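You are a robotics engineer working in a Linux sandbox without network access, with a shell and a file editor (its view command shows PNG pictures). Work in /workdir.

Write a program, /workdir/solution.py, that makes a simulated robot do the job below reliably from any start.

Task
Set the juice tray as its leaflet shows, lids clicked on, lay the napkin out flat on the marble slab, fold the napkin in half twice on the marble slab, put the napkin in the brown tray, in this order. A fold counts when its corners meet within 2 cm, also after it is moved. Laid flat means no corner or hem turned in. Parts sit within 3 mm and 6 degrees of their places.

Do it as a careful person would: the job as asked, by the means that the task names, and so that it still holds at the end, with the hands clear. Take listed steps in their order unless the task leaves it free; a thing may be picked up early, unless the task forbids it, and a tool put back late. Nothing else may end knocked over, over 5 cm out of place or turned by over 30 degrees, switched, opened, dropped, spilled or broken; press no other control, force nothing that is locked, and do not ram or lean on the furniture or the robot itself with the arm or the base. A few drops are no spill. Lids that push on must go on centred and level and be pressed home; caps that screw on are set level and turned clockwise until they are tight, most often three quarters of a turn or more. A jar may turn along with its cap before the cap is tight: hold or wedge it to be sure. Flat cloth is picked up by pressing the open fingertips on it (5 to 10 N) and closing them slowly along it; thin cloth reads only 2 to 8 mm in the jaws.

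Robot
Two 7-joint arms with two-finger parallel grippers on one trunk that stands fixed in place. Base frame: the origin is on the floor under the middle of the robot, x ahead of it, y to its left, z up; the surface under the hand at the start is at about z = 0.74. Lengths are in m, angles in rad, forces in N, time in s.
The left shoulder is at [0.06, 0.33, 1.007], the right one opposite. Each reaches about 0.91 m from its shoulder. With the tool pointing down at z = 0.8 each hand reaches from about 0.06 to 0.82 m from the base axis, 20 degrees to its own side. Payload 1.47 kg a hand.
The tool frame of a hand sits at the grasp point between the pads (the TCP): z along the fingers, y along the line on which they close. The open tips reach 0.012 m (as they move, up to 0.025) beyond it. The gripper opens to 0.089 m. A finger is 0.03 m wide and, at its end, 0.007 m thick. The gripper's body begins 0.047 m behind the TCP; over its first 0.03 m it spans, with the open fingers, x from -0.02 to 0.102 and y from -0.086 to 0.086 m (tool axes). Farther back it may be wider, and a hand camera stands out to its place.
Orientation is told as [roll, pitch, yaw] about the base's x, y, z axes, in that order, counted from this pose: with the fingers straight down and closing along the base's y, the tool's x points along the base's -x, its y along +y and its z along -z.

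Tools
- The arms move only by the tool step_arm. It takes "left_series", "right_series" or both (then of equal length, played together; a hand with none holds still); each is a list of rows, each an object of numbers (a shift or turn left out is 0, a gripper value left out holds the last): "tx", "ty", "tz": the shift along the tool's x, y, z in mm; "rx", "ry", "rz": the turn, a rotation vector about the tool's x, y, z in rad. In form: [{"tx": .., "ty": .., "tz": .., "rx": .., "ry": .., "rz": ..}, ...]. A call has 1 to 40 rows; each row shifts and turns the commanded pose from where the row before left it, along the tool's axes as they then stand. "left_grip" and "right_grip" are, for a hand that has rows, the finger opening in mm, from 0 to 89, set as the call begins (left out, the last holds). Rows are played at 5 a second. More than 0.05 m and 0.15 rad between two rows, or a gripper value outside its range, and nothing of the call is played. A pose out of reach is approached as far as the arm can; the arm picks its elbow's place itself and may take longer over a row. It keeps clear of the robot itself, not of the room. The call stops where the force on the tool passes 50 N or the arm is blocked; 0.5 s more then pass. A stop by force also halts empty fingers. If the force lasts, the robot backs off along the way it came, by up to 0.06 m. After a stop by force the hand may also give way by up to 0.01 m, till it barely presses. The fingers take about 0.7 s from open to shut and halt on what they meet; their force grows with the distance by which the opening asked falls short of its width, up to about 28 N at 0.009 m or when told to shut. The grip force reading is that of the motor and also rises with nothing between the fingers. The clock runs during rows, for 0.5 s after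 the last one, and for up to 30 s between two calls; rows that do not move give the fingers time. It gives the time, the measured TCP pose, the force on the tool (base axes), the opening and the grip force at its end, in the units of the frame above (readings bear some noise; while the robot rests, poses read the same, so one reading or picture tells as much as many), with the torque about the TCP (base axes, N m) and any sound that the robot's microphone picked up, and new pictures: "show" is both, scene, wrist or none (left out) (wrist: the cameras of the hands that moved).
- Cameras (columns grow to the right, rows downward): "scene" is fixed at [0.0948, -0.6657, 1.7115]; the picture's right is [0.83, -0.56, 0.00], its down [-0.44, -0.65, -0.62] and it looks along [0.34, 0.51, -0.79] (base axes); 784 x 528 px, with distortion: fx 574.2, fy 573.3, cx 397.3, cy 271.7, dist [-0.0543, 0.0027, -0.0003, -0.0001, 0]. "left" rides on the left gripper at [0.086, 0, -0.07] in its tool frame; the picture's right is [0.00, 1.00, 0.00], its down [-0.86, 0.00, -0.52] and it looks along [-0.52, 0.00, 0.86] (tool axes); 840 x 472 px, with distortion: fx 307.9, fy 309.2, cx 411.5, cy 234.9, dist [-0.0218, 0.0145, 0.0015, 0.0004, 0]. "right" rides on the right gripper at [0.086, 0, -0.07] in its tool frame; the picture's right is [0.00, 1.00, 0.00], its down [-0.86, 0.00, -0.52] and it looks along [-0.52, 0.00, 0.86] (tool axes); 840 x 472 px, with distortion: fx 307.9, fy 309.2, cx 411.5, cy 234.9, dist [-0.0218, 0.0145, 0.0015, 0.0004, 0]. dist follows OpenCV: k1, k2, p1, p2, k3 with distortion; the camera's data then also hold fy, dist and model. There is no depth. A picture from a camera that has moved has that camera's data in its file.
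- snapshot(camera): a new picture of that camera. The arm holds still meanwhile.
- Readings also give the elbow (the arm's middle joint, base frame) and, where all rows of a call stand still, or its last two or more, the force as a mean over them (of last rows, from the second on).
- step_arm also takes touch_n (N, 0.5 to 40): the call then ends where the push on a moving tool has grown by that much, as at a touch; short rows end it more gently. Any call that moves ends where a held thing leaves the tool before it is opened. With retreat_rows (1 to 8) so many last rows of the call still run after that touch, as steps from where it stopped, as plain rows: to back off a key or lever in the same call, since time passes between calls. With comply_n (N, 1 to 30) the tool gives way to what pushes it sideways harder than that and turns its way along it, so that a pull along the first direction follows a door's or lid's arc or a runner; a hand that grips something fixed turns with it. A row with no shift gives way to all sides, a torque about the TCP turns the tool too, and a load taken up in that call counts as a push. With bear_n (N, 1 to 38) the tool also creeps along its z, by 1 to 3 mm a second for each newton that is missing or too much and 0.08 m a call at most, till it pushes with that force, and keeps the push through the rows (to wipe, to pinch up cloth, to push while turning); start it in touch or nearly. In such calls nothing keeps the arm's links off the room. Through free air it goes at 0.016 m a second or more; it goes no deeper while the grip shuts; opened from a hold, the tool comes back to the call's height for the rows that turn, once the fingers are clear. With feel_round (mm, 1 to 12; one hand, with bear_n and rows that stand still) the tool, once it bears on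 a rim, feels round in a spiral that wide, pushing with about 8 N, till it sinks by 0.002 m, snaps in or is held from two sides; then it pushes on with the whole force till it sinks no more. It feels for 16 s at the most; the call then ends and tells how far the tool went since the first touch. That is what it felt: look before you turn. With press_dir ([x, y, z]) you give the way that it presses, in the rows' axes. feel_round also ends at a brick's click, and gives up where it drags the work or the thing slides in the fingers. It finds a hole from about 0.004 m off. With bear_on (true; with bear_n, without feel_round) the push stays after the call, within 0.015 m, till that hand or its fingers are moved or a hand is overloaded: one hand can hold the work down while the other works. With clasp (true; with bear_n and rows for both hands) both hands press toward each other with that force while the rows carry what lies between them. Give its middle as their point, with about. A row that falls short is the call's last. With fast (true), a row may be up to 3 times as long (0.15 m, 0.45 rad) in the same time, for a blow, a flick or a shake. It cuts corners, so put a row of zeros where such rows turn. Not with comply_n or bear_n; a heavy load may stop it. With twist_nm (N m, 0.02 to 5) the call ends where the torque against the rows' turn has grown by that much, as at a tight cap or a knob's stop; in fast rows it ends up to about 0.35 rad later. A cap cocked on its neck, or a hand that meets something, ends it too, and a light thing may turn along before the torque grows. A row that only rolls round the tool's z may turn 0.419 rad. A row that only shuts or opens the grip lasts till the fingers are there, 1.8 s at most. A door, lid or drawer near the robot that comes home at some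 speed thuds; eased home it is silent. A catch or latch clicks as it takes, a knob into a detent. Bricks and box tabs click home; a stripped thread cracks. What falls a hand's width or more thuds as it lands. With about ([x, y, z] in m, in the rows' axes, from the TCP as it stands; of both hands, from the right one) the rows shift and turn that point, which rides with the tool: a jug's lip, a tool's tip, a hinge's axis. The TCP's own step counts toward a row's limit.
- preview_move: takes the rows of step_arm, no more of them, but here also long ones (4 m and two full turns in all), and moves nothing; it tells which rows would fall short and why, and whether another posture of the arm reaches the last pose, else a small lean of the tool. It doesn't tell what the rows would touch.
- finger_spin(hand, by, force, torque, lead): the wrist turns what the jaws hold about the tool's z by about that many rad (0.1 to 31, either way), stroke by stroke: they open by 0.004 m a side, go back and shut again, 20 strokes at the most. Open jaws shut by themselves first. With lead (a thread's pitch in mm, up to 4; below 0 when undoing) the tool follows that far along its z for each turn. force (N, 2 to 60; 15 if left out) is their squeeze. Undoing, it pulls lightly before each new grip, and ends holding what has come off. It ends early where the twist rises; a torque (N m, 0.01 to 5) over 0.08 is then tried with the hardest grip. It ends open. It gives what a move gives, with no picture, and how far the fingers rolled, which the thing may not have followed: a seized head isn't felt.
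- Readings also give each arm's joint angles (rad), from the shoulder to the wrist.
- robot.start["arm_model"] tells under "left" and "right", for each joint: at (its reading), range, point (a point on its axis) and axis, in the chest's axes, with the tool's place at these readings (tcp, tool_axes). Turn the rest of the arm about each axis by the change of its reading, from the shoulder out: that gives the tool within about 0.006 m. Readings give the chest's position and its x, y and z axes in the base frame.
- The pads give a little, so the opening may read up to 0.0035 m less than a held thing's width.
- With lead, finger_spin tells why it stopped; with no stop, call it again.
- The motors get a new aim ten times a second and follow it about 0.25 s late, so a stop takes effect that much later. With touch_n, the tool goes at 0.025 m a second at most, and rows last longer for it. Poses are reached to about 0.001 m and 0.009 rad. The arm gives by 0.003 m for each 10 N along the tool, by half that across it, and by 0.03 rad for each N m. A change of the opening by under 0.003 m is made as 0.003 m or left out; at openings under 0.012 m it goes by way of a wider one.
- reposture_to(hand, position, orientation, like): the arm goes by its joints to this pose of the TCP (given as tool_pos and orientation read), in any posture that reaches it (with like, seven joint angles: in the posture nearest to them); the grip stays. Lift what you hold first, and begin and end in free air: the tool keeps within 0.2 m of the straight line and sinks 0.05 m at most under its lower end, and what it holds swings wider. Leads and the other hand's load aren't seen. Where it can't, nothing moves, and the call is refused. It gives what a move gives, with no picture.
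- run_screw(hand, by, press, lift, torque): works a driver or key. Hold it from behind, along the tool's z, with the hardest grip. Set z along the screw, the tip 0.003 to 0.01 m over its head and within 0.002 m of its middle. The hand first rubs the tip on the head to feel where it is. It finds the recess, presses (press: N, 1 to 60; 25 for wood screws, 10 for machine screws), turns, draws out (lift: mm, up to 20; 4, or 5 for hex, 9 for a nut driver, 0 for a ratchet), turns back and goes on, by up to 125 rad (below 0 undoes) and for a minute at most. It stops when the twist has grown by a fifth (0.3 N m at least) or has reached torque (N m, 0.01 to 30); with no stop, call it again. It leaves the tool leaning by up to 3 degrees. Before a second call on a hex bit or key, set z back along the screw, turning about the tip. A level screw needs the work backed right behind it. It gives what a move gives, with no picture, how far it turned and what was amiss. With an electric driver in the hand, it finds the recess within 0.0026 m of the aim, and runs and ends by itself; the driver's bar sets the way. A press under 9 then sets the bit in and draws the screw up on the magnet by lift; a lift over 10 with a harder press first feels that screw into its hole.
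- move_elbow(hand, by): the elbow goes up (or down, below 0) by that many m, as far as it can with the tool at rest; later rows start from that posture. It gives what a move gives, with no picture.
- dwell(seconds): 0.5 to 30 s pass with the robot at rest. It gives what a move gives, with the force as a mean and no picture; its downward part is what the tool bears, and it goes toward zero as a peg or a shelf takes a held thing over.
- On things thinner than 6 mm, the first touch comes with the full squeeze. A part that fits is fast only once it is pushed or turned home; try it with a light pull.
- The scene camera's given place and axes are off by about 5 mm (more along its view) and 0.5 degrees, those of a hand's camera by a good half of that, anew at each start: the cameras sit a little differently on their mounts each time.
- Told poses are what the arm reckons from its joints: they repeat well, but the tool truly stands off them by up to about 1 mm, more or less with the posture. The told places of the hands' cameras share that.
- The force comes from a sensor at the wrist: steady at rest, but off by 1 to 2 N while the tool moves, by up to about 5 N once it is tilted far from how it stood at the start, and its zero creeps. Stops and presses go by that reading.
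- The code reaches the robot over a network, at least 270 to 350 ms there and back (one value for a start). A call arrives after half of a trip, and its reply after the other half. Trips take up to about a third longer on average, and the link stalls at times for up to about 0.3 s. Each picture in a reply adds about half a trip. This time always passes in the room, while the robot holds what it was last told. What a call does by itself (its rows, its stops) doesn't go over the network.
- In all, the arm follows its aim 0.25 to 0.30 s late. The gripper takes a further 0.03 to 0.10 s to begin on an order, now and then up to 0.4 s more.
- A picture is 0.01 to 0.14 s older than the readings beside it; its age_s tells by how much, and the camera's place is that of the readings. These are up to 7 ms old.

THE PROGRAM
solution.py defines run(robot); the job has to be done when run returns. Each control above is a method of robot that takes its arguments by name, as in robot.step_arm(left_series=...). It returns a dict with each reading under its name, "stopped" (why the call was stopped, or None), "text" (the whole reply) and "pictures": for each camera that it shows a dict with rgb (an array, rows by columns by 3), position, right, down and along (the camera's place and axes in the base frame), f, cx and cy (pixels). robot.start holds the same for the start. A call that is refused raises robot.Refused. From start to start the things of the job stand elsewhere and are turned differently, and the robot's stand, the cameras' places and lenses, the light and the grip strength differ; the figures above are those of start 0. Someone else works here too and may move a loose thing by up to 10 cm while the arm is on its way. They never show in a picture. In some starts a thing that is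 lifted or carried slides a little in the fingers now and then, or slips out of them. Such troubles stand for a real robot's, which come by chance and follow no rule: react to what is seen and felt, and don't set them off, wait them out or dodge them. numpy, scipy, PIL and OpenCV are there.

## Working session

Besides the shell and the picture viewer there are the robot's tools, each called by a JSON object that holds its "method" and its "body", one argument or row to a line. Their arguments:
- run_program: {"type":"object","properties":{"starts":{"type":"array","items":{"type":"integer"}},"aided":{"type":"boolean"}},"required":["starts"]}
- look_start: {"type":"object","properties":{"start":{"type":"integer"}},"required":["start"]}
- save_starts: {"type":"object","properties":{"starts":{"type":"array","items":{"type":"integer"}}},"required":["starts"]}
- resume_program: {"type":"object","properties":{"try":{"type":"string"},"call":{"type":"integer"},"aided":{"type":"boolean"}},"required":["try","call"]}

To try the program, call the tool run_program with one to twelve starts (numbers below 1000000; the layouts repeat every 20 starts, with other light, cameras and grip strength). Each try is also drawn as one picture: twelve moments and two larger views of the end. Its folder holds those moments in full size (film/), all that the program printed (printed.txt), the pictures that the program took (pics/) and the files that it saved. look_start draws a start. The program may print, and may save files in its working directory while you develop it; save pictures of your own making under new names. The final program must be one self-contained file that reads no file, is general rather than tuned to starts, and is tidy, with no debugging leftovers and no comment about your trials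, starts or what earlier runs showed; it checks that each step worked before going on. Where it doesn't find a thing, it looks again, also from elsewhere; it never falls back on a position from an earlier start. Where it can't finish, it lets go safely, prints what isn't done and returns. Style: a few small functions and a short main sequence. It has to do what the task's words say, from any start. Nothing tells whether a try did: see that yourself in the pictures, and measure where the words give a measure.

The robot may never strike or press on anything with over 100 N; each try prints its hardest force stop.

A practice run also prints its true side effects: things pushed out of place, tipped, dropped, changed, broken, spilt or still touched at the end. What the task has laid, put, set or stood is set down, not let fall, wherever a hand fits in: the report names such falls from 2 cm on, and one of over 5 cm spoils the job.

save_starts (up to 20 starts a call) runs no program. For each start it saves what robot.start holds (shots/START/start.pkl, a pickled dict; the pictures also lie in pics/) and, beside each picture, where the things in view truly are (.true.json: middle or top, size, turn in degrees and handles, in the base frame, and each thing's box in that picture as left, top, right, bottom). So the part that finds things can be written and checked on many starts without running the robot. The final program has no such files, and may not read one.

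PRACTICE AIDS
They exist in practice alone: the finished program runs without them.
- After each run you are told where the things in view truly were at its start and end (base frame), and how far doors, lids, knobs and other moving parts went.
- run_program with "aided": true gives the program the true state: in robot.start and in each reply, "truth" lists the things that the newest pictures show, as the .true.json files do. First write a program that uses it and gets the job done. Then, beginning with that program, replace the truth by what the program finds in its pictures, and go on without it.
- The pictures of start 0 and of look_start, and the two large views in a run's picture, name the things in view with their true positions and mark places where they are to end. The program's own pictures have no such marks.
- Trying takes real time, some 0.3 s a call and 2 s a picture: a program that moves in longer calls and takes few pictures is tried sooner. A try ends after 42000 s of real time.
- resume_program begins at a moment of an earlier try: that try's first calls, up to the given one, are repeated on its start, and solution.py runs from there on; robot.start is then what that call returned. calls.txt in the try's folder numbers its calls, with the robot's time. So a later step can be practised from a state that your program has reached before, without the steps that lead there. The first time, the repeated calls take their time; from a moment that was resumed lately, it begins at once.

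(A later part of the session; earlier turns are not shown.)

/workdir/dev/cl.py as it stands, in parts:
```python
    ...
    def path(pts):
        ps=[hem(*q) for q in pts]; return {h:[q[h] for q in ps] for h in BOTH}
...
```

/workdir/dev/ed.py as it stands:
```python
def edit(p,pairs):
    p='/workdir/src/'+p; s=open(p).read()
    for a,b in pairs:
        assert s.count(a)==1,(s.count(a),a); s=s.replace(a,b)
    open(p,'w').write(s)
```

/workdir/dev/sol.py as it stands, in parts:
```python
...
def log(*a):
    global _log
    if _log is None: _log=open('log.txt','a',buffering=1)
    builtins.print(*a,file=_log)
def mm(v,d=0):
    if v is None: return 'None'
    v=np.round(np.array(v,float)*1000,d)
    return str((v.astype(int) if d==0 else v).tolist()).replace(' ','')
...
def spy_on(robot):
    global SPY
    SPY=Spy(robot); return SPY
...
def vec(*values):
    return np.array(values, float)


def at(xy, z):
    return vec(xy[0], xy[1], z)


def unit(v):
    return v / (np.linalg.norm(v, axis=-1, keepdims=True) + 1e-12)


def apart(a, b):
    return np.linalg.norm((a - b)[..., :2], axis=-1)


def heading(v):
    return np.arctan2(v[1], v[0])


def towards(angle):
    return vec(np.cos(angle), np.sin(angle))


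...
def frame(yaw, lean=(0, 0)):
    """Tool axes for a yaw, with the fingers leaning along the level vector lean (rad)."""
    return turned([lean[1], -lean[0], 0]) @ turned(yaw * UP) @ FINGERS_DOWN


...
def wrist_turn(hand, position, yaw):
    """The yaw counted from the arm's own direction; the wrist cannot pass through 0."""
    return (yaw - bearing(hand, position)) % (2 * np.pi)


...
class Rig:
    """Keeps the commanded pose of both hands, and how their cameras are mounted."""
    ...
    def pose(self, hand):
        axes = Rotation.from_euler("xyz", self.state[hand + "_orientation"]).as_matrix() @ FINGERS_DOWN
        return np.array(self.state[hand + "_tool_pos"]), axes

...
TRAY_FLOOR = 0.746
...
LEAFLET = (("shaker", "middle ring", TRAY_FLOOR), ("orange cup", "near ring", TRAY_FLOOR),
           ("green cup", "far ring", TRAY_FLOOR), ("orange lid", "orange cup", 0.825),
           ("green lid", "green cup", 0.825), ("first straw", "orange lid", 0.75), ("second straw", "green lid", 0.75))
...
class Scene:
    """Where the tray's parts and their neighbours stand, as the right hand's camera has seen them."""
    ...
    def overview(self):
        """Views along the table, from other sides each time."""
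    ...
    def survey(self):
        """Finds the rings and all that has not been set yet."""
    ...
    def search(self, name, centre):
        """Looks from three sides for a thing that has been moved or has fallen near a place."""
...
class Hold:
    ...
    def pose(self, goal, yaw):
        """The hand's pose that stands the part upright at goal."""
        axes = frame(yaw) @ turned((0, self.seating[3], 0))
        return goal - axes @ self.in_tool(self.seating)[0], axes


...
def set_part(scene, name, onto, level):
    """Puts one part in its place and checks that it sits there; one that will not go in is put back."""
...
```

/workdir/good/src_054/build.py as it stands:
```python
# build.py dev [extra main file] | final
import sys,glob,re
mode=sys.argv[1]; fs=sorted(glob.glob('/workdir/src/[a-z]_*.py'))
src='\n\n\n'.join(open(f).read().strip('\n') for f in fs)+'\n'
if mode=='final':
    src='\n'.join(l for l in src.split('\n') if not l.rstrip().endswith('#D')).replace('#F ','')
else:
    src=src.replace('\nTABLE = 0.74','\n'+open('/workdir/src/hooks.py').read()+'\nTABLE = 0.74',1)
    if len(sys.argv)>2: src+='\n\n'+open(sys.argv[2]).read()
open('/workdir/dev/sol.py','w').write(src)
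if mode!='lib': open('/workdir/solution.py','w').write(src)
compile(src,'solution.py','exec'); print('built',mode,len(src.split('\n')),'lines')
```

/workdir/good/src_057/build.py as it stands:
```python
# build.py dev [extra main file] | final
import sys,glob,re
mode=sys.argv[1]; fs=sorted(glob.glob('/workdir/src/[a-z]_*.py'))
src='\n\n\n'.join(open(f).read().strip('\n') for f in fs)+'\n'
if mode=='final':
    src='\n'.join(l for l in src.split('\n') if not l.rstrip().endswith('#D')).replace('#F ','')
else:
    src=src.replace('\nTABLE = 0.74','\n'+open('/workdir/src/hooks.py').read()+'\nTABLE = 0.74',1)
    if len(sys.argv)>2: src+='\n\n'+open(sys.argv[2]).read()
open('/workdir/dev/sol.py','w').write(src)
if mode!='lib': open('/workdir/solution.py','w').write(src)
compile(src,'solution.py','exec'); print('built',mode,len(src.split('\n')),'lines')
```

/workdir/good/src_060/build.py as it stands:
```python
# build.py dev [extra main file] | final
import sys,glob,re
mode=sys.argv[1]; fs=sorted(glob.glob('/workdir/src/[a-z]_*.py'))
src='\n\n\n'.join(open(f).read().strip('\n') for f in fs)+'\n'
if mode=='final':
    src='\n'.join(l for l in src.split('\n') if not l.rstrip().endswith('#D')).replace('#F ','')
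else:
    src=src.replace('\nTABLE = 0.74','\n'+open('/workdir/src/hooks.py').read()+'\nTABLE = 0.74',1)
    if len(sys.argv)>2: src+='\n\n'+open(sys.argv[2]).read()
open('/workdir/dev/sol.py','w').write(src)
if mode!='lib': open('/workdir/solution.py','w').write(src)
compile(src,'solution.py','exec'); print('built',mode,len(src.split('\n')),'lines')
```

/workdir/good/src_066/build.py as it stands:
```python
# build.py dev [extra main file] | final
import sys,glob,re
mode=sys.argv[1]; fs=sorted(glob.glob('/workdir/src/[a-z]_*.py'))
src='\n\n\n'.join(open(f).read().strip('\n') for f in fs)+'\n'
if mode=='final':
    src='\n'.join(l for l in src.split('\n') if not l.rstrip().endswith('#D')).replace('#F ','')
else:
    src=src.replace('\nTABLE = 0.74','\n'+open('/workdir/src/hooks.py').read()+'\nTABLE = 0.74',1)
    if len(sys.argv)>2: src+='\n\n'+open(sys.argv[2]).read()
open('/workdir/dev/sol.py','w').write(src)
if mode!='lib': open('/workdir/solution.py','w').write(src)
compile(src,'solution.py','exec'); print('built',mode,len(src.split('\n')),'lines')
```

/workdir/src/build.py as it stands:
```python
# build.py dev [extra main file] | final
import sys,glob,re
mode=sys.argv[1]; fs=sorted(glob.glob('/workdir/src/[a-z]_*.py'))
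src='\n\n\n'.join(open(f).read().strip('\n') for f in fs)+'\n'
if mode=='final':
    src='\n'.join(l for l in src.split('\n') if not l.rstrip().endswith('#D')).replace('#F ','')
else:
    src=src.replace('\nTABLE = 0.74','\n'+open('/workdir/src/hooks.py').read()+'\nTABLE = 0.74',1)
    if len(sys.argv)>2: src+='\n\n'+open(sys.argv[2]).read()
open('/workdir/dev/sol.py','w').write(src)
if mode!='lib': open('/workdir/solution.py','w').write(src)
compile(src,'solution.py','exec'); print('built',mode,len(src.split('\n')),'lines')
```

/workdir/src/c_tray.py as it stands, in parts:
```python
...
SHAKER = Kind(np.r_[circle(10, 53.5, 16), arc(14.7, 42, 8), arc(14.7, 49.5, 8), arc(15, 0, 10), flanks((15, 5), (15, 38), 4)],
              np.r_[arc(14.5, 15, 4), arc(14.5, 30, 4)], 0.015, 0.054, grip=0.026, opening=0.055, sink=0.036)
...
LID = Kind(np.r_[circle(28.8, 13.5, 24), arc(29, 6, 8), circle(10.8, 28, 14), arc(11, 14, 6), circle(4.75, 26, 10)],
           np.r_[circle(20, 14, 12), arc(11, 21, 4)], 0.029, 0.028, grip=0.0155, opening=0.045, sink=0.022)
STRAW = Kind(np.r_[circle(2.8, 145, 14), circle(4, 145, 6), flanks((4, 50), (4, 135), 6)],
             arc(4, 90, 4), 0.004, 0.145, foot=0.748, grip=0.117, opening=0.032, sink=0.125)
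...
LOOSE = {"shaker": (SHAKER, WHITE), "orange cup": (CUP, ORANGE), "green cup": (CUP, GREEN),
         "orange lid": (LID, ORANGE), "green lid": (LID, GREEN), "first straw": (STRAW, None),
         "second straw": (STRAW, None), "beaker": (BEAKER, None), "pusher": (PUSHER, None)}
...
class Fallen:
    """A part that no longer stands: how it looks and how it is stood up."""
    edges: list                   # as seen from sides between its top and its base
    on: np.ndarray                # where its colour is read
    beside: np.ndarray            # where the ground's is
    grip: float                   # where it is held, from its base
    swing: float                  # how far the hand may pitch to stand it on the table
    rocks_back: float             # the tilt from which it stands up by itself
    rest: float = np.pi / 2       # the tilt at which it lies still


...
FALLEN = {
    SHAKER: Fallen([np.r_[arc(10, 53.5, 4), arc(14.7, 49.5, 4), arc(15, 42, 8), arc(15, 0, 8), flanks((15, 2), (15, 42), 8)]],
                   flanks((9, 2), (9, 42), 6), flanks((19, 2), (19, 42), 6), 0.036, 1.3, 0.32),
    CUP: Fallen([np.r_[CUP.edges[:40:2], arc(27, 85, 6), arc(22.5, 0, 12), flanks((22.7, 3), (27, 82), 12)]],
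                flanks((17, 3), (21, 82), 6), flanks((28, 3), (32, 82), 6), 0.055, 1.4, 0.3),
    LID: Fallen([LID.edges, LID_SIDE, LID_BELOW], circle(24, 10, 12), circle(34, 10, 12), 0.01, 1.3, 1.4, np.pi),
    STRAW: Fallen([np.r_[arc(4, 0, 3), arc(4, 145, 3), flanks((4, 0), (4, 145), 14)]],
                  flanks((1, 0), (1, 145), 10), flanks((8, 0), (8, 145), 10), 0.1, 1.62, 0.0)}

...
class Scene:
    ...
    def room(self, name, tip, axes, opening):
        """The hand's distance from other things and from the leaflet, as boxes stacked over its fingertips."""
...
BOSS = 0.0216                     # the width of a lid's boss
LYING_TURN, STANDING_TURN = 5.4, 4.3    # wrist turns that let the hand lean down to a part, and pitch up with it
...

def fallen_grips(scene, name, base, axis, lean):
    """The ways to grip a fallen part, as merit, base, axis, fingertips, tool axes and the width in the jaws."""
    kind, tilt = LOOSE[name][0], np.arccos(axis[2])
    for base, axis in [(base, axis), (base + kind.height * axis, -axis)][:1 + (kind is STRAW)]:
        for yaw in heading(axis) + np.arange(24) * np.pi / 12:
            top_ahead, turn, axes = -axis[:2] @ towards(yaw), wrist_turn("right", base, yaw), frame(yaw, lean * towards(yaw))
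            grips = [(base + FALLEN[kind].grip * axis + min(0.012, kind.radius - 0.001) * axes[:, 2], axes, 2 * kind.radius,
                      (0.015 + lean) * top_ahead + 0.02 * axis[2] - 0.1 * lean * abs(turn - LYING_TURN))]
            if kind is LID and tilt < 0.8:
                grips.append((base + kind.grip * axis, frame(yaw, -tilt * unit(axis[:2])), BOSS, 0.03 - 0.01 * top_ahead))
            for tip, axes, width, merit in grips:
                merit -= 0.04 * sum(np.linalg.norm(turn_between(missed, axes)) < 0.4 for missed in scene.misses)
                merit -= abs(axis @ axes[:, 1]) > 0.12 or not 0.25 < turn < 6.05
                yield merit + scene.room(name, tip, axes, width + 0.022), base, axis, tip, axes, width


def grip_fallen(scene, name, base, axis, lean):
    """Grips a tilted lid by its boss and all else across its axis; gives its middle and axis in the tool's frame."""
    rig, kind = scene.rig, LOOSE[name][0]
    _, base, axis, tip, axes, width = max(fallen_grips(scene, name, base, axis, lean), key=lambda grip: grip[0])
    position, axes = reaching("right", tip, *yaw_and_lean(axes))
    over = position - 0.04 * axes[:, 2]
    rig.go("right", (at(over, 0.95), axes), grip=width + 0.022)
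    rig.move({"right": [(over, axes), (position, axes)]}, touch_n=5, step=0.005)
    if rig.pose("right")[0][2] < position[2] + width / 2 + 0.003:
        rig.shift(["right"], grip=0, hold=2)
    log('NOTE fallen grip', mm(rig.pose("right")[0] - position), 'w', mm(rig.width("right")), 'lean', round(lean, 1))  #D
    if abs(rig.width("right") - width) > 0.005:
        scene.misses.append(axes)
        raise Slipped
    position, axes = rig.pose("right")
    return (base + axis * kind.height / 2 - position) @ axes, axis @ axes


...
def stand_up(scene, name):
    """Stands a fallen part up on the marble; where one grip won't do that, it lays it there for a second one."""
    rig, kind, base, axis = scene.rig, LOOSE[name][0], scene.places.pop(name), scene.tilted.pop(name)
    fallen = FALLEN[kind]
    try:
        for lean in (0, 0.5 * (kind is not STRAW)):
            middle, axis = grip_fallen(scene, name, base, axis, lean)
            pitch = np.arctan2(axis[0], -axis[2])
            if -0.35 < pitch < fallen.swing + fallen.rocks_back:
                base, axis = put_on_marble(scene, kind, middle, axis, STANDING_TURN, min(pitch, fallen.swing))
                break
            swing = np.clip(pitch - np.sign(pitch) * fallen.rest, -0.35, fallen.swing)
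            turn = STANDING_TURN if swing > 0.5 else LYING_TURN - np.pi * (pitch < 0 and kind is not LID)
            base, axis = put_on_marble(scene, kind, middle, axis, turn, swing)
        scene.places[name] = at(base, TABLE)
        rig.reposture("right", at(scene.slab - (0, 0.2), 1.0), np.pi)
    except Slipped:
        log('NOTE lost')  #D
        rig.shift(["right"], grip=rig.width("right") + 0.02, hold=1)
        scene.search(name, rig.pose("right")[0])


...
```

View /workdir/dev/m2.png

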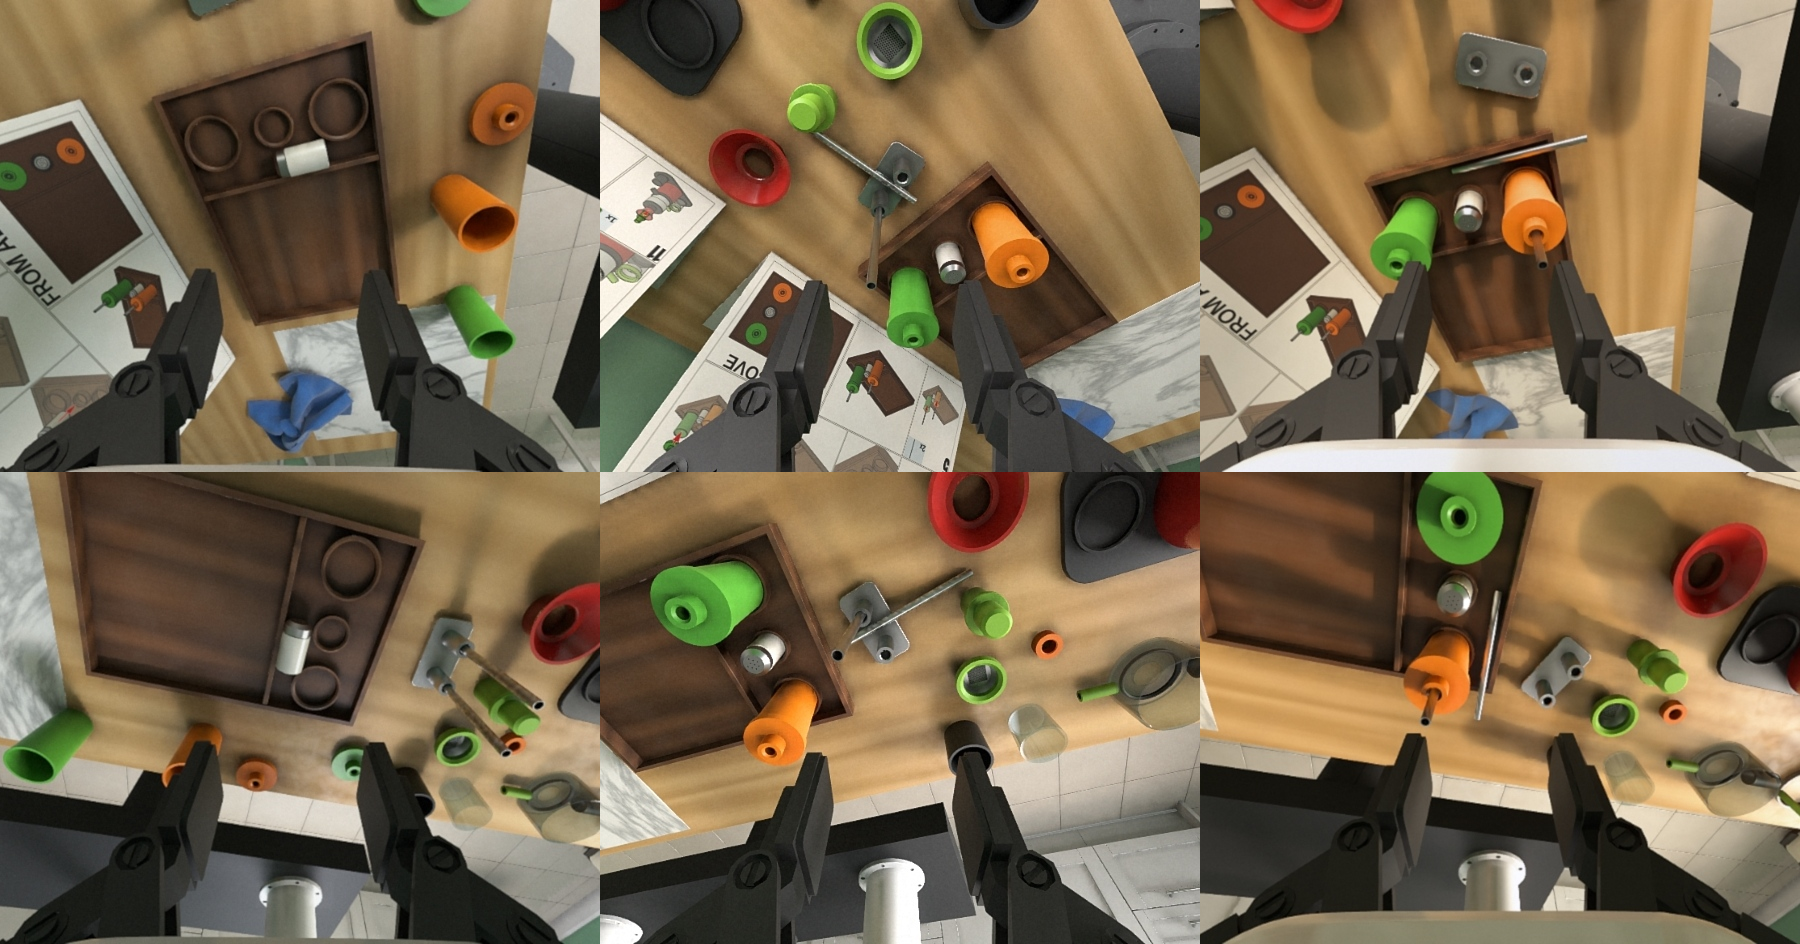

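```bash
cd /workdir && cat > /tmp/e2.py <<'EOF'
import sys; sys.path.insert(0,'/workdir/dev')
from ed import edit
s=open('/workdir/src/c_tray.py').read()
old=s[s.index('def fallen_grips('):s.index('def grip_fallen(')]
new='''def fallen_grips(name, base, axis, yaw, lean):
    """The ways to grip a fallen part at one yaw, as fingertips, tool axes, width in the jaws and liking."""
    kind, tilt, axes = LOOSE[name][0], np.arccos(axis[2]), frame(yaw, lean * towards(yaw))
    top_ahead, down = -axis[:2] @ towards(yaw), min(0.012, kind.radius - 0.001) * axes[:, 2]
    liking = (0.015 + lean) * top_ahead + 0.02 * axis[2] - 0.1 * lean * abs(wrist_turn("right", base, yaw) - LYING_TURN)
    if abs(axis @ axes[:, 1]) < 0.12:
        for rank, grip in enumerate(FALLEN[kind].grips):
            yield base + grip * axis + down, axes, 2 * kind.radius, liking - 0.002 * rank
    if kind is SHAKER and abs(axis @ axes[:, 1]) > 0.97 and not lean:
        yield base + kind.height / 2 * axis + down / 2, axes, kind.height, -0.005
    if kind is LID and tilt < 0.8:
        axes = frame(yaw, -tilt * unit(axis[:2]))
        yield base + kind.grip * axis, axes, BOSS, 0.03 - 0.01 * top_ahead


def best_grip(scene, name, base, axis, lean):
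    """The grip that leaves the most room and is least like those that missed; a straw may be taken either way up."""
    def merit(option):
        _, _, tip, axes, width, liking = option
        cosines = np.array([axes[:, 1] @ missed[:, 1] for place, missed in scene.misses if apart(place, tip) < 0.012])
        liking -= 0.04 * (cosines > 0.92).sum() + 0.025 * (cosines < -0.92).sum()
        return liking + scene.room(name, tip, axes, width + 0.022)

    kind = LOOSE[name][0]
    ways_up = [(base, axis), (base + kind.height * axis, -axis)][:1 + (kind is STRAW)]
    yaws = [yaw for yaw in heading(axis) + np.arange(24) * np.pi / 12 if 0.25 < wrist_turn("right", base, yaw) < 6.05]
    return max((way + grip for way in ways_up for yaw in yaws for grip in fallen_grips(name, *way, yaw, lean)), key=merit)[:5]


'''
edit('c_tray.py',[(old,new),
('''    """Grips a tilted lid by its boss and all else across its axis; gives its middle and axis in the tool's frame."""''',
 '''    """Grips a fallen part; gives its middle and axis in the tool's frame."""'''),
('''    _, base, axis, tip, axes, width = max(fallen_grips(scene, name, base, axis, lean), key=lambda grip: grip[0])
''','''    base, axis, tip, axes, width = best_grip(scene, name, base, axis, lean)
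'''),
('scene.misses.append(axes)','scene.misses.append((tip, axes))'),
('''            pitch = np.arctan2(axis[0], -axis[2])
            if -0.35''','''            pitch = np.arctan2(axis[0], -axis[2]) if abs(axis[1]) < 0.9 else -fallen.rest
            if -0.35'''),
('LYING_TURN - np.pi * (pitch < 0 and kind is not LID)','LYING_TURN + heading(axis) * (kind is not LID)'),
('''    grip: float                   # where it is held, from its base
''','''    grips: tuple                  # where it may be held, from its base
'''),
('6), 0.036, 1.3, 0.32)','6), (0.036,), 1.3, 0.32)'),
('6), 0.055, 1.4, 0.3)','6), (0.055,), 1.4, 0.3)'),
('12), 0.01, 1.3, 1.4, np.pi)','12), (0.01,), 1.3, 1.4, np.pi)'),
('10), 0.1, 1.62, 0.0)','10), (0.1, 0.12, 0.08, 0.136), 1.62, 0.0)'),
])
EOF
python /tmp/e2.py && cat dev/x_r.py; for s in 116 120 121; do echo == $s; grep -n "pic p.*search" runs/068_start$s/calls.log | awk -F: '{print $2}' | tr '\n' ' ' | cut -c1-700; echo; grep -n "SET\|SLAB\|rings" runs/068_start$s/log.txt | cut -c1-150; done
```

```text
def run(robot):
    robot = spy_on(robot); rig = Rig(robot); k = variant(VTAG); r = np.random.default_rng(k + VSEED)
    plan = [('shaker', 'first straw'), ('orange cup', 'green lid'), ('green cup', 'second straw'), ('orange lid', 'shaker'),
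            ('shaker', 'green lid'), ('orange cup', 'first straw'), ('green cup', 'orange lid'), ('green lid', 'second straw')][k % 8]
    for name in plan:
        FAULTS[name] = [(1, 'fall', (round(r.uniform(0.05, 0.6), 2), round(r.uniform(0.45, 0.8), 2), r.choice([-1.6, 1.6])))]
    scene = Scene(rig, find_slab(rig)); log('SLAB', mm(scene.slab))
    for name, onto, level in LEAFLET:
        try:
            set_part(scene, name, onto, level)
        except Exception:
            log('NOTE EXC', name, traceback.format_exc()[-300:].replace('\n', ' / ')); set_down(rig, 'right'); scene.tilted.clear(); scene.places.pop(name, None); scene.set.append(name)
            if 'cup' in name or 'lid' in name: break
    scene.overview()
VTAG, VSEED = 'r61', 0
== 116
[61] pic p019_r_searchshaker [63] pic p020_r_searchshaker [65] pic p021_r_searchshaker [75] pic p023_r_searchshaker [77] pic p024_r_searchshaker [79] pic p025_r_searchshaker [86] pic p026_r_searchshaker [88] pic p027_r_searchshaker [90] pic p028_r_searchshaker [97] pic p029_r_searchshaker [99] pic p030_r_searchshaker [101] pic p031_r_searchshaker [108] pic p032_r_searchshaker [110] pic p033_r_searchshaker [112] pic p034_r_searchshaker [119] pic p035_r_searchshaker [121] pic p036_r_searchshaker [123] pic p037_r_searchshaker [130] pic p038_r_searchshaker [132] pic p039_r_searchshaker [134] pic p040_r_searchshaker [141] pic p041_r_searchshaker [143] pic p042_r_searchshaker [145] pic p043_r_sear

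5:SLAB [514,226] true[515,225,740] t
6:   rings 1.26 [ 0.528 -0.244  0.746] [ 0.66  -0.244  0.746]
22:   SET shaker False None true[576,-208,761] t90
== 120
[84] pic p025_r_searchorangecup [86] pic p026_r_searchorangecup [88] pic p027_r_searchorangecup [224] pic p056_r_searchfirststraw [226] pic p057_r_searchfirststraw [228] pic p058_r_searchfirststraw [237] pic p060_r_searchfirststraw [239] pic p061_r_searchfirststraw [241] pic p062_r_searchfirststraw [248] pic p063_r_searchfirststraw [250] pic p064_r_searchfirststraw [252] pic p065_r_searchfirststraw [258] pic p067_r_searchfirststraw [260] pic p068_r_searchfirststraw [262] pic p069_r_searchfirststraw [268] pic p070_r_searchfirststraw [270] pic p071_r_searchfirststraw [272] pic p072_r_searchfirststraw [278] pic p073_r_searchfirststraw [280] pic p074_r_searchfirststraw [282] pic p075_r_searchfir

5:SLAB [462,126] true[465,125,740] t
6:   rings 1.34 [ 0.478 -0.344  0.746] [ 0.61  -0.344  0.746]
23:   SET shaker True [-0.6,0.8] true[546,-342,773] t0
30:   SET orange cup False None true[403,-157,765] t87
51:   SET orange cup True [-0.6,-0.1] true[478,-341,788] t0
59:   SET green cup True [-1.0,-0.3] true[611,-343,788] t0
67:   SET orange lid True [-0.1,-0.3] true[479,-341,839] t0
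75:   SET green lid True [0.4,-0.3] true[611,-344,839] t0
83:   SET first straw False None true[525,-466,820] t0
== 121
[156] pic p043_r_searchgreenlid [158] pic p044_r_searchgreenlid [160] pic p045_r_searchgreenlid [170] pic p047_r_searchgreenlid [172] pic p048_r_searchgreenlid [174] pic p049_r_searchgreenlid [233] pic p059_r_searchfirststraw [235] pic p060_r_searchfirststraw [237] pic p061_r_searchfirststraw [281] pic p072_r_searchsecondstraw [283] pic p073_r_searchsecondstraw [285] pic p074_r_searchsecondstraw [294] pic p076_r_searchsecondstraw [296] pic p077_r_searchsecondstraw [298] pic p078_r_searchsecondstraw [304] pic p079_r_searchsecondstraw [306] pic p080_r_searchsecondstraw [308] pic p081_r_searchsecondstraw [314] pic p082_r_searchsecondstraw [316] pic p083_r_searchsecondstraw [318] pic p084_r_sear

5:SLAB [464,274] true[465,275,740] t
6:   rings 1.32 [ 0.478 -0.192  0.746] [ 0.61  -0.192  0.746]
23:   SET shaker True [0.1,0.1] true[545,-192,773] t0
31:   SET orange cup True [0.4,-0.6] true[478,-193,788] t0
39:   SET green cup True [-0.6,-0.1] true[610,-192,788] t0
47:   SET orange lid True [-0.3,-0.6] true[478,-193,839] t0
55:   SET green lid False None true[381,-190,758] t142
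79:   SET green lid True [-0.4,0.1] true[610,-191,839] t0
86:   SET first straw False None true[457,-309,820] t0
96:   SET first straw True [-0.1,-0.8] true[479,-194,822] t0
104:   SET second straw False None true[479,-194,822] t0
```

```bash
cd /workdir && cat > dev/x_q.py <<'EOF'
def run(robot):
    robot = spy_on(robot); rig = Rig(robot)
    p = rig.pose('right')[0]; log('AT', mm(p))
    cases = {116: ((0.514, 0.226), (0.528, -0.244), 0), 120: ((0.462, 0.126), (0.478, -0.344), 5), 121: ((0.464, 0.274), (0.478, -0.192), 6)}
    key = CASE or min(cases, key=lambda k: abs(robot.start['time'] - {116: 0, 120: 0, 121: 0}[k]))
    slab, near, done = cases[key]
    scene = Scene(rig, vec(*slab))
    scene.places.update({'near ring': at(near, TRAY_FLOOR), 'middle ring': at(vec(*near) + (0.066, 0), TRAY_FLOOR), 'far ring': at(vec(*near) + (0.132, 0), TRAY_FLOOR)})
    for name, onto, level in LEAFLET[:done]:
        scene.places[name] = at(scene.places[onto], level); scene.set.append(name)
    name, onto, level = LEAFLET[done]
    scene.survey()
    if key == 120 and 'second straw' not in scene.places: scene.places['second straw'] = scene.places['first straw']
    scene.search(name, {116: vec(0.576, -0.21), 120: vec(0.5, -0.48), 121: vec(0.48, -0.23)}[key])
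    try:
        set_part(scene, name, onto, level)
    except Exception:
        log('NOTE EXC', name, traceback.format_exc()[-300:].replace('\n', ' / '))
    scene.overview()
CASE = None
EOF
for s in 116:60 120:223 121:280; do grep "^\[${s#*:}\]" runs/068_start${s%:*}/calls.log | cut -c1-120; grep -m1 "^ *${s#*:}[ :.]" runs/068_start${s%:*}/calls.txt | cut -c1-160; done
```

```text
[60] t=131  |r [516,-248,1004] F[0.2, 0.7, -0.4] w49.9 g0   W231
60 130.6 s step_arm
[223] t=418  |r [467,-423,1006] F[-0.5, 0.4, 0.4] w27.9 g0   W740
223 418.3 s step_arm
[280] t=544  |r [554,-250,1006] F[0.2, 0.7, -0.6] w28.1 g0   W936
280 544.1 s step_arm
```

```bash
cd /workdir && sed -i "s/{116: 0, 120: 0, 121: 0}/{116: 131, 120: 418, 121: 544}/" dev/x_q.py && python src/build.py dev dev/x_q.py
```

```text
built dev 1533 lines
```

{"method": "resume_program", "body": {
  "try": "068_start116",
  "call": 60,
  "aided": true
}}

```text
start 116: the program ran to its end; ended at 295 s after 71 calls; force stops 0; side effects: none; picture: runs/069_start116/film.png
truly, at the start (base frame, m): white spice shaker middle [0.44, -0.212, 0.767], turned -19.0 degrees; green juice cup middle [0.398, 0.044, 0.783], turned -109.0 degrees; steel straw middle [0.576, -0.383, 0.82], turned -86.0 degrees; orange juice cup middle [0.415, -0.127, 0.782], turned -101.0 degrees; steel straw middle [0.62, -0.38, 0.82], turned -86.0 degrees; green cup lid middle [0.423, -0.334, 0.754], turned -159.0 degrees; orange cup lid middle [0.371, -0.208, 0.754], turned -172.0 degrees; napkin middle [0.693, 0.266, 0.758], its own corners [[0.789, 0.308, 0.741], [0.781, 0.22, 0.744], [0.692, 0.14, 0.769], [0.598, 0.315, 0.741]], 34% lying open; marble slab top [0.515, 0.225, 0.74], turned -90.0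 degrees; brown tray top [0.595, -0.085, 0.746], turned -90.0 degrees; clear juicing bowl middle [0.43, -0.65, 0.767], turned -90.0 degrees; clear shot beaker middle [0.405, -0.507, 0.767], turned -90.0 degrees; white wiper cage middle [0.42, -0.805, 0.771], turned -70.0 degrees; black pulp beaker middle [0.405, -0.422, 0.767], turned -90.0 degrees; orange shaft seal middle [0.505, -0.535, 0.746], turned -90.0 degrees; green froth sieve middle [0.49, -0.455, 0.752], turned -90.0 degrees
truly, at the end (base frame, m): white spice shaker middle [0.594, -0.243, 0.773], turned 32.0 degrees; green juice cup middle [0.398, 0.044, 0.783], turned -109.0 degrees; steel straw middle [0.576, -0.383, 0.82], turned -86.0 degrees; orange juice cup middle [0.415, -0.127, 0.782], turned -101.0 degrees; steel straw middle [0.62, -0.38, 0.82], turned -86.0 degrees; green cup lid middle [0.423, -0.334, 0.754], turned -159.0 degrees; orange cup lid middle [0.371, -0.208, 0.754], turned -172.0 degrees; napkin middle [0.693, 0.266, 0.758], its own corners [[0.789, 0.308, 0.741], [0.781, 0.22, 0.744], [0.692, 0.14, 0.769], [0.598, 0.315, 0.741]], 34% lying open; marble slab top [0.515, 0.225, 0.74], turned -90.0 degrees; brown tray top [0.595, -0.087, 0.746], turned -90.0 degrees; brown tray middle [0.595, -0.142, 0.751], turned -90.0 degrees; steel straw holder middle [0.598, -0.382, 0.762], turned -86.0 degrees; black pulp beaker middle [0.405, -0.422, 0.767], turned -90.0 degrees; green pusher middle [0.57, -0.46, 0.781], turned -90.0 degrees; leaflet middle [0.867, -0.11, 0.873], turned -87.0 degrees; green froth sieve middle [0.49, -0.455, 0.752], turned -90.0 degrees
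```

{"method": "resume_program", "body": {
  "try": "068_start121",
  "call": 280,
  "aided": true
}}

```text
start 121: the program ran to its end; ended at 823 s after 119 calls; force stops 0; side effects: none; picture: runs/070_start121/film.png
truly, at the start (base frame, m): white spice shaker middle [0.394, -0.28, 0.767], turned 161.0 degrees; green juice cup middle [0.38, 0.045, 0.782], turned -125.0 degrees; steel straw middle [0.456, -0.309, 0.82], turned -117.0 degrees; orange juice cup middle [0.398, -0.06, 0.782], turned -89.0 degrees; steel straw middle [0.496, -0.329, 0.82], turned -117.0 degrees; green cup lid middle [0.326, -0.241, 0.754], turned 178.0 degrees; orange cup lid middle [0.342, -0.15, 0.754], turned 62.0 degrees; napkin middle [0.705, 0.302, 0.756], its own corners [[0.777, 0.391, 0.746], [0.805, 0.328, 0.747], [0.748, 0.169, 0.741], [0.601, 0.333, 0.741]], 36% lying open; marble slab top [0.465, 0.275, 0.74], turned -90.0 degrees; brown tray top [0.545, -0.035, 0.746], turned -90.0 degrees; steel straw holder middle [0.476, -0.319, 0.762], turned -117.0 degrees; green pusher middle [0.52, -0.41, 0.781], turned -90.0 degrees; brown tray middle [0.545, -0.09, 0.751], turned -90.0 degrees; green froth sieve middle [0.44, -0.405, 0.752], turned -90.0 degrees; red feed hopper middle [0.615, -0.425, 0.76], turned -90.0 degrees; black pulp beaker middle [0.355, -0.372, 0.767], turned -90.0 degrees
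truly, at the end (base frame, m): white spice shaker middle [0.545, -0.192, 0.773], turned -10.0 degrees; green juice cup middle [0.61, -0.191, 0.788], turned -165.0 degrees; steel straw middle [0.481, -0.236, 0.761], turned -97.0 degrees; orange juice cup middle [0.479, -0.193, 0.788], turned -138.0 degrees; steel straw middle [0.479, -0.194, 0.822], turned -126.0 degrees; green cup lid middle [0.61, -0.191, 0.839], turned 13.0 degrees; orange cup lid middle [0.479, -0.193, 0.839], turned -37.0 degrees; napkin middle [0.705, 0.302, 0.756], its own corners [[0.777, 0.391, 0.746], [0.805, 0.328, 0.747], [0.748, 0.169, 0.741], [0.601, 0.333, 0.741]], 36% lying open; marble slab top [0.465, 0.275, 0.74], turned -90.0 degrees; brown tray top [0.545, -0.035, 0.746], turned -90.0 degrees; brown tray middle [0.545, -0.09, 0.751], turned -90.0 degrees; steel straw holder middle [0.477, -0.319, 0.762], turned -116.0 degrees; black pulp beaker middle [0.355, -0.372, 0.767], turned -90.0 degrees; green pusher middle [0.52, -0.41, 0.781], turned -90.0 degrees; leaflet middle [0.819, -0.091, 0.873], turned -81.0 degrees; green froth sieve middle [0.44, -0.405, 0.752], turned -90.0 degrees
```

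{"method": "resume_program", "body": {
  "try": "068_start120",
  "call": 223,
  "aided": true
}}

```text
start 120: the program ran to its end; ended at 523 s after 50 calls; force stops 0; side effects: none; picture: runs/071_start120/film.png
truly, at the start (base frame, m): white spice shaker middle [0.586, -0.488, 0.767], turned -118.0 degrees; green juice cup middle [0.37, -0.088, 0.782], turned 124.0 degrees; steel straw middle [0.481, -0.467, 0.82], turned -89.0 degrees; orange juice cup middle [0.328, -0.184, 0.782], turned -84.0 degrees; steel straw middle [0.525, -0.466, 0.82], turned -89.0 degrees; green cup lid middle [0.36, -0.432, 0.754], turned -97.0 degrees; orange cup lid middle [0.386, -0.344, 0.754], turned 5.0 degrees; napkin middle [0.685, 0.177, 0.759], its own corners [[0.785, 0.207, 0.744], [0.773, 0.114, 0.741], [0.644, 0.035, 0.741], [0.612, 0.262, 0.741]], 40% lying open; marble slab top [0.465, 0.125, 0.74], turned -90.0 degrees; brown tray top [0.545, -0.185, 0.746], turned -90.0 degrees; clear shot beaker middle [0.355, -0.607, 0.767], turned -90.0 degrees; clear juicing bowl middle [0.38, -0.75, 0.767], turned -90.0 degrees; black pulp beaker middle [0.355, -0.522, 0.767], turned -90.0 degrees; orange shaft seal middle [0.455, -0.635, 0.746], turned -90.0 degrees; green froth sieve middle [0.44, -0.555, 0.752], turned -90.0 degrees; white wiper cage middle [0.37, -0.905, 0.771], turned -70.0 degrees
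truly, at the end (base frame, m): white spice shaker middle [0.546, -0.342, 0.773], turned -126.0 degrees; green juice cup middle [0.611, -0.344, 0.788], turned 85.0 degrees; steel straw middle [0.511, -0.499, 0.751], turned -137.0 degrees; orange juice cup middle [0.479, -0.341, 0.788], turned -102.0 degrees; steel straw middle [0.478, -0.341, 0.822], turned -81.0 degrees; green cup lid middle [0.611, -0.344, 0.839], turned 10.0 degrees; orange cup lid middle [0.479, -0.341, 0.839], turned 148.0 degrees; napkin middle [0.685, 0.177, 0.759], its own corners [[0.785, 0.207, 0.744], [0.773, 0.114, 0.741], [0.644, 0.035, 0.741], [0.612, 0.262, 0.741]], 40% lying open; marble slab top [0.465, 0.125, 0.74], turned -90.0 degrees; brown tray top [0.547, -0.185, 0.746], turned -90.0 degrees; brown tray middle [0.546, -0.24, 0.751], turned -90.0 degrees; steel straw holder middle [0.503, -0.467, 0.762], turned -89.0 degrees; leaflet middle [0.806, -0.286, 0.873], turned -89.0 degrees; black pulp beaker middle [0.355, -0.522, 0.767], turned -90.0 degrees; green pusher middle [0.521, -0.565, 0.781], turned -91.0 degrees; green froth sieve middle [0.44, -0.555, 0.752], turned -90.0 degrees
```

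```bash
cd /workdir && for s in 069_start116 070_start121 071_start120; do echo == $s; grep  "NOTE\|SLIPPED\|SET\|stopped\|REFUSED\|choose.*straw" runs/$s/log.txt | cut -c1-150 | tail -30; done; grep -A1 "touch_n=5" runs/070_start121/calls.log | cut -c1-200 | head -12
```

```text
== 069_start116
   choose first straw 0.35 [574,-392,748] err[-2,-9] [0.26 0.29]
   choose second straw 0.29 [620,-384,748] err[0,-4] [0.24 0.26]
NOTE any 0.51 [574,-210,754] tilt 85 true[576,-208,761] t90
NOTE fallen grip [2,1,16] w 30 lean 0
NOTE put swing 1.3 [0,0,-16] [0.4 1.4 0. ] [325,-230,1098] [ 0.3  1.1  0.3  1.3  1.2  1.2 -2.3]
   SET shaker True [-1.3,-2.2] true[594,-243,773] t0
== 070_start121
   choose second straw 0.23 [572,-414,748] err[91,-178] [0.22 0.23]
NOTE any 0.49 [479,-235,743] tilt 76 true[481,-236,761] t81
   choose second straw 0.28 [552,-140,740] err[73,54] [0.24 0.28]
NOTE any 0.47 [485,-239,753] tilt 75 true[481,-236,761] t81
   choose second straw 0.26 [540,-316,740] err[59,-80] [0.25 0.25]
   choose second straw 0.24 [430,108,748] err[-49,302] [0.22 0.22]
NOTE any 0.33 [379,116,776] tilt 97 true[479,-194,822] t0
   choose second straw 0.25 [379,-80,740] err[-100,114] [0.22 0.22]
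   choose second straw 0.23 [572,-414,748] err[91,-178] [0.22 0.22]
NOTE any 0.27 [714,38,751] tilt 126 true[479,-194,822] t0
   choose second straw 0.22 [611,71,740] err[132,265] [0.21 0.22]
   choose second straw 0.28 [750,-432,748] err[269,-196] [0.23 0.24]
NOTE EXC second straw ick /     base, yaw = scene.locate(name, lambda place: scene.best_yaw(name, place)) /                 ~~~~~~~~~~~~^^^^^^^^^^^^^^
== 071_start120
   choose first straw 0.34 [526,-466,748] err[1,0] [0.24 0.24]
   choose second straw 0.24 [456,-378,748] err[-69,88] [0.22 0.24]
NOTE any 0.5 [510,-499,750] tilt 95 true[511,-499,751] t96
   choose first straw 0.56 [524,-466,748] err[-1,0] [0.23 0.34]
   SET first straw True [-1.0,0.1] true[478,-341,822] t0
```

```bash
cd /workdir && sed -n '/^def find_slab/,$p' src/b_see.py | head -40 && sed -i "s/    scene = Scene(rig, vec(\*slab))/    scene = Scene(rig, find_slab(rig)); log('SLAB', mm(scene.slab))/" dev/x_q.py && python src/build.py dev dev/x_q.py
```

```text
def find_slab(rig):
    """Corrects both hand cameras and gives the middle of the marble: a pale square amid yellow wood."""
    for centre in (vec(0.42, 0.17), vec(0.38, 0.06), vec(0.34, 0.24)):
        views = calibrate(rig, "left", centre) + calibrate(rig, "right", centre)
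        score, middle = pale_square(views, centre)
        log('   slab', round(score, 2), mm(middle))  #D
        if score > 0.3:
            return middle
    raise Trouble("the marble slab was not found")


def pale_square(views, centre):
    points = lattice(centre - 0.36, centre + 0.38, 0.002, TABLE)
    top = mosaic(views, points)
    pale = np.nan_to_num(np.clip((np.log(top[..., 2] / top[..., 0]) + 0.35) / 0.25, -1, 1))
    inside = np.maximum(*np.meshgrid(abs(np.arange(-90, 91)) - 82.5, abs(np.arange(-92, 93)) - 85, indexing="ij"))
    border = -np.sign(inside) * (abs(inside) < 7)
    fit = cv2.filter2D(pale, -1, border / abs(border).sum(), borderType=cv2.BORDER_CONSTANT)
    return fit.max(), points.reshape(-1, 3)[fit.argmax(), :2]
built dev 1533 lines
```

{"method": "resume_program", "body": {
  "try": "068_start116",
  "call": 60,
  "aided": true
}}

```text
start 116: the program ran to its end; ended at 437 s after 120 calls; force stops 0; side effects: none; picture: runs/072_start116/film.png
truly, at the start (base frame, m): white spice shaker middle [0.44, -0.212, 0.767], turned -19.0 degrees; green juice cup middle [0.398, 0.044, 0.783], turned -109.0 degrees; steel straw middle [0.576, -0.383, 0.82], turned -86.0 degrees; orange juice cup middle [0.415, -0.127, 0.782], turned -101.0 degrees; steel straw middle [0.62, -0.38, 0.82], turned -86.0 degrees; green cup lid middle [0.423, -0.334, 0.754], turned -159.0 degrees; orange cup lid middle [0.371, -0.208, 0.754], turned -172.0 degrees; napkin middle [0.693, 0.266, 0.758], its own corners [[0.789, 0.308, 0.741], [0.781, 0.22, 0.744], [0.692, 0.14, 0.769], [0.598, 0.315, 0.741]], 34% lying open; marble slab top [0.515, 0.225, 0.74], turned -90.0 degrees; brown tray top [0.595, -0.085, 0.746], turned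 -90.0 degrees; clear juicing bowl middle [0.43, -0.65, 0.767], turned -90.0 degrees; clear shot beaker middle [0.405, -0.507, 0.767], turned -90.0 degrees; white wiper cage middle [0.42, -0.805, 0.771], turned -70.0 degrees; black pulp beaker middle [0.405, -0.422, 0.767], turned -90.0 degrees; orange shaft seal middle [0.505, -0.535, 0.746], turned -90.0 degrees; green froth sieve middle [0.49, -0.455, 0.752], turned -90.0 degrees
truly, at the end (base frame, m): white spice shaker middle [0.595, -0.242, 0.773], turned 35.0 degrees; green juice cup middle [0.398, 0.044, 0.783], turned -109.0 degrees; steel straw middle [0.576, -0.383, 0.82], turned -86.0 degrees; orange juice cup middle [0.415, -0.127, 0.782], turned -101.0 degrees; steel straw middle [0.62, -0.38, 0.82], turned -86.0 degrees; green cup lid middle [0.423, -0.334, 0.754], turned -159.0 degrees; orange cup lid middle [0.371, -0.208, 0.754], turned -172.0 degrees; napkin middle [0.693, 0.266, 0.758], its own corners [[0.789, 0.308, 0.741], [0.781, 0.22, 0.744], [0.692, 0.14, 0.769], [0.598, 0.315, 0.741]], 34% lying open; marble slab top [0.515, 0.225, 0.74], turned -90.0 degrees; brown tray top [0.596, -0.086, 0.746], turned -90.0 degrees; brown tray middle [0.595, -0.141, 0.751], turned -90.0 degrees; steel straw holder middle [0.598, -0.382, 0.762], turned -86.0 degrees; black pulp beaker middle [0.405, -0.422, 0.767], turned -90.0 degrees; green pusher middle [0.57, -0.46, 0.781], turned -90.0 degrees; leaflet middle [0.867, -0.11, 0.873], turned -87.0 degrees; green froth sieve middle [0.49, -0.455, 0.752], turned -90.0 degrees
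```

{"method": "resume_program", "body": {
  "try": "068_start121",
  "call": 280,
  "aided": true
}}

```text
start 121: the program ran to its end; ended at 970 s after 160 calls; force stops 0; side effects: none; picture: runs/073_start121/film.png
truly, at the start (base frame, m): white spice shaker middle [0.394, -0.28, 0.767], turned 161.0 degrees; green juice cup middle [0.38, 0.045, 0.782], turned -125.0 degrees; steel straw middle [0.456, -0.309, 0.82], turned -117.0 degrees; orange juice cup middle [0.398, -0.06, 0.782], turned -89.0 degrees; steel straw middle [0.496, -0.329, 0.82], turned -117.0 degrees; green cup lid middle [0.326, -0.241, 0.754], turned 178.0 degrees; orange cup lid middle [0.342, -0.15, 0.754], turned 62.0 degrees; napkin middle [0.705, 0.302, 0.756], its own corners [[0.777, 0.391, 0.746], [0.805, 0.328, 0.747], [0.748, 0.169, 0.741], [0.601, 0.333, 0.741]], 36% lying open; marble slab top [0.465, 0.275, 0.74], turned -90.0 degrees; brown tray top [0.545, -0.035, 0.746], turned -90.0 degrees; steel straw holder middle [0.476, -0.319, 0.762], turned -117.0 degrees; green pusher middle [0.52, -0.41, 0.781], turned -90.0 degrees; brown tray middle [0.545, -0.09, 0.751], turned -90.0 degrees; green froth sieve middle [0.44, -0.405, 0.752], turned -90.0 degrees; red feed hopper middle [0.615, -0.425, 0.76], turned -90.0 degrees; black pulp beaker middle [0.355, -0.372, 0.767], turned -90.0 degrees
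truly, at the end (base frame, m): white spice shaker middle [0.545, -0.192, 0.773], turned -16.0 degrees; green juice cup middle [0.61, -0.191, 0.788], turned -165.0 degrees; steel straw middle [0.4, 0.307, 0.745], turned 29.0 degrees; orange juice cup middle [0.48, -0.191, 0.788], turned -137.0 degrees; steel straw middle [0.48, -0.192, 0.822], turned -127.0 degrees; green cup lid middle [0.61, -0.191, 0.839], turned 13.0 degrees; orange cup lid middle [0.48, -0.191, 0.839], turned -36.0 degrees; napkin middle [0.705, 0.302, 0.756], its own corners [[0.777, 0.391, 0.746], [0.805, 0.328, 0.747], [0.748, 0.169, 0.741], [0.601, 0.333, 0.741]], 36% lying open; marble slab top [0.465, 0.275, 0.74], turned -90.0 degrees; brown tray top [0.545, -0.034, 0.746], turned -90.0 degrees; brown tray middle [0.545, -0.089, 0.751], turned -90.0 degrees; steel straw holder middle [0.477, -0.319, 0.762], turned -116.0 degrees; black pulp beaker middle [0.355, -0.372, 0.767], turned -90.0 degrees; green pusher middle [0.52, -0.41, 0.781], turned -90.0 degrees; leaflet middle [0.819, -0.091, 0.873], turned -81.0 degrees; green froth sieve middle [0.44, -0.405, 0.752], turned -90.0 degrees
```

{"method": "resume_program", "body": {
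  "try": "068_start120",
  "call": 223,
  "aided": true
}}

```text
start 120: the program ran to its end; ended at 754 s after 128 calls; force stops 0; side effects: none; picture: runs/074_start120/film.png
truly, at the start (base frame, m): white spice shaker middle [0.586, -0.488, 0.767], turned -118.0 degrees; green juice cup middle [0.37, -0.088, 0.782], turned 124.0 degrees; steel straw middle [0.481, -0.467, 0.82], turned -89.0 degrees; orange juice cup middle [0.328, -0.184, 0.782], turned -84.0 degrees; steel straw middle [0.525, -0.466, 0.82], turned -89.0 degrees; green cup lid middle [0.36, -0.432, 0.754], turned -97.0 degrees; orange cup lid middle [0.386, -0.344, 0.754], turned 5.0 degrees; napkin middle [0.685, 0.177, 0.759], its own corners [[0.785, 0.207, 0.744], [0.773, 0.114, 0.741], [0.644, 0.035, 0.741], [0.612, 0.262, 0.741]], 40% lying open; marble slab top [0.465, 0.125, 0.74], turned -90.0 degrees; brown tray top [0.545, -0.185, 0.746], turned -90.0 degrees; clear shot beaker middle [0.355, -0.607, 0.767], turned -90.0 degrees; clear juicing bowl middle [0.38, -0.75, 0.767], turned -90.0 degrees; black pulp beaker middle [0.355, -0.522, 0.767], turned -90.0 degrees; orange shaft seal middle [0.455, -0.635, 0.746], turned -90.0 degrees; green froth sieve middle [0.44, -0.555, 0.752], turned -90.0 degrees; white wiper cage middle [0.37, -0.905, 0.771], turned -70.0 degrees
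truly, at the end (base frame, m): white spice shaker middle [0.546, -0.342, 0.773], turned -126.0 degrees; green juice cup middle [0.611, -0.344, 0.788], turned 85.0 degrees; steel straw middle [0.545, -0.496, 0.75], turned -158.0 degrees; orange juice cup middle [0.479, -0.341, 0.788], turned -102.0 degrees; steel straw middle [0.557, -0.453, 0.821], turned -79.0 degrees; green cup lid middle [0.611, -0.344, 0.839], turned 10.0 degrees; orange cup lid middle [0.479, -0.341, 0.839], turned 148.0 degrees; napkin middle [0.685, 0.177, 0.759], its own corners [[0.785, 0.207, 0.744], [0.773, 0.114, 0.741], [0.644, 0.035, 0.741], [0.612, 0.262, 0.741]], 40% lying open; marble slab top [0.465, 0.125, 0.74], turned -90.0 degrees; brown tray top [0.547, -0.185, 0.746], turned -90.0 degrees; brown tray middle [0.546, -0.24, 0.751], turned -90.0 degrees; steel straw holder middle [0.538, -0.459, 0.762], turned -79.0 degrees; leaflet middle [0.806, -0.286, 0.873], turned -89.0 degrees; black pulp beaker middle [0.355, -0.522, 0.767], turned -90.0 degrees; green pusher middle [0.521, -0.565, 0.781], turned -91.0 degrees; green froth sieve middle [0.44, -0.555, 0.752], turned -90.0 degrees
```

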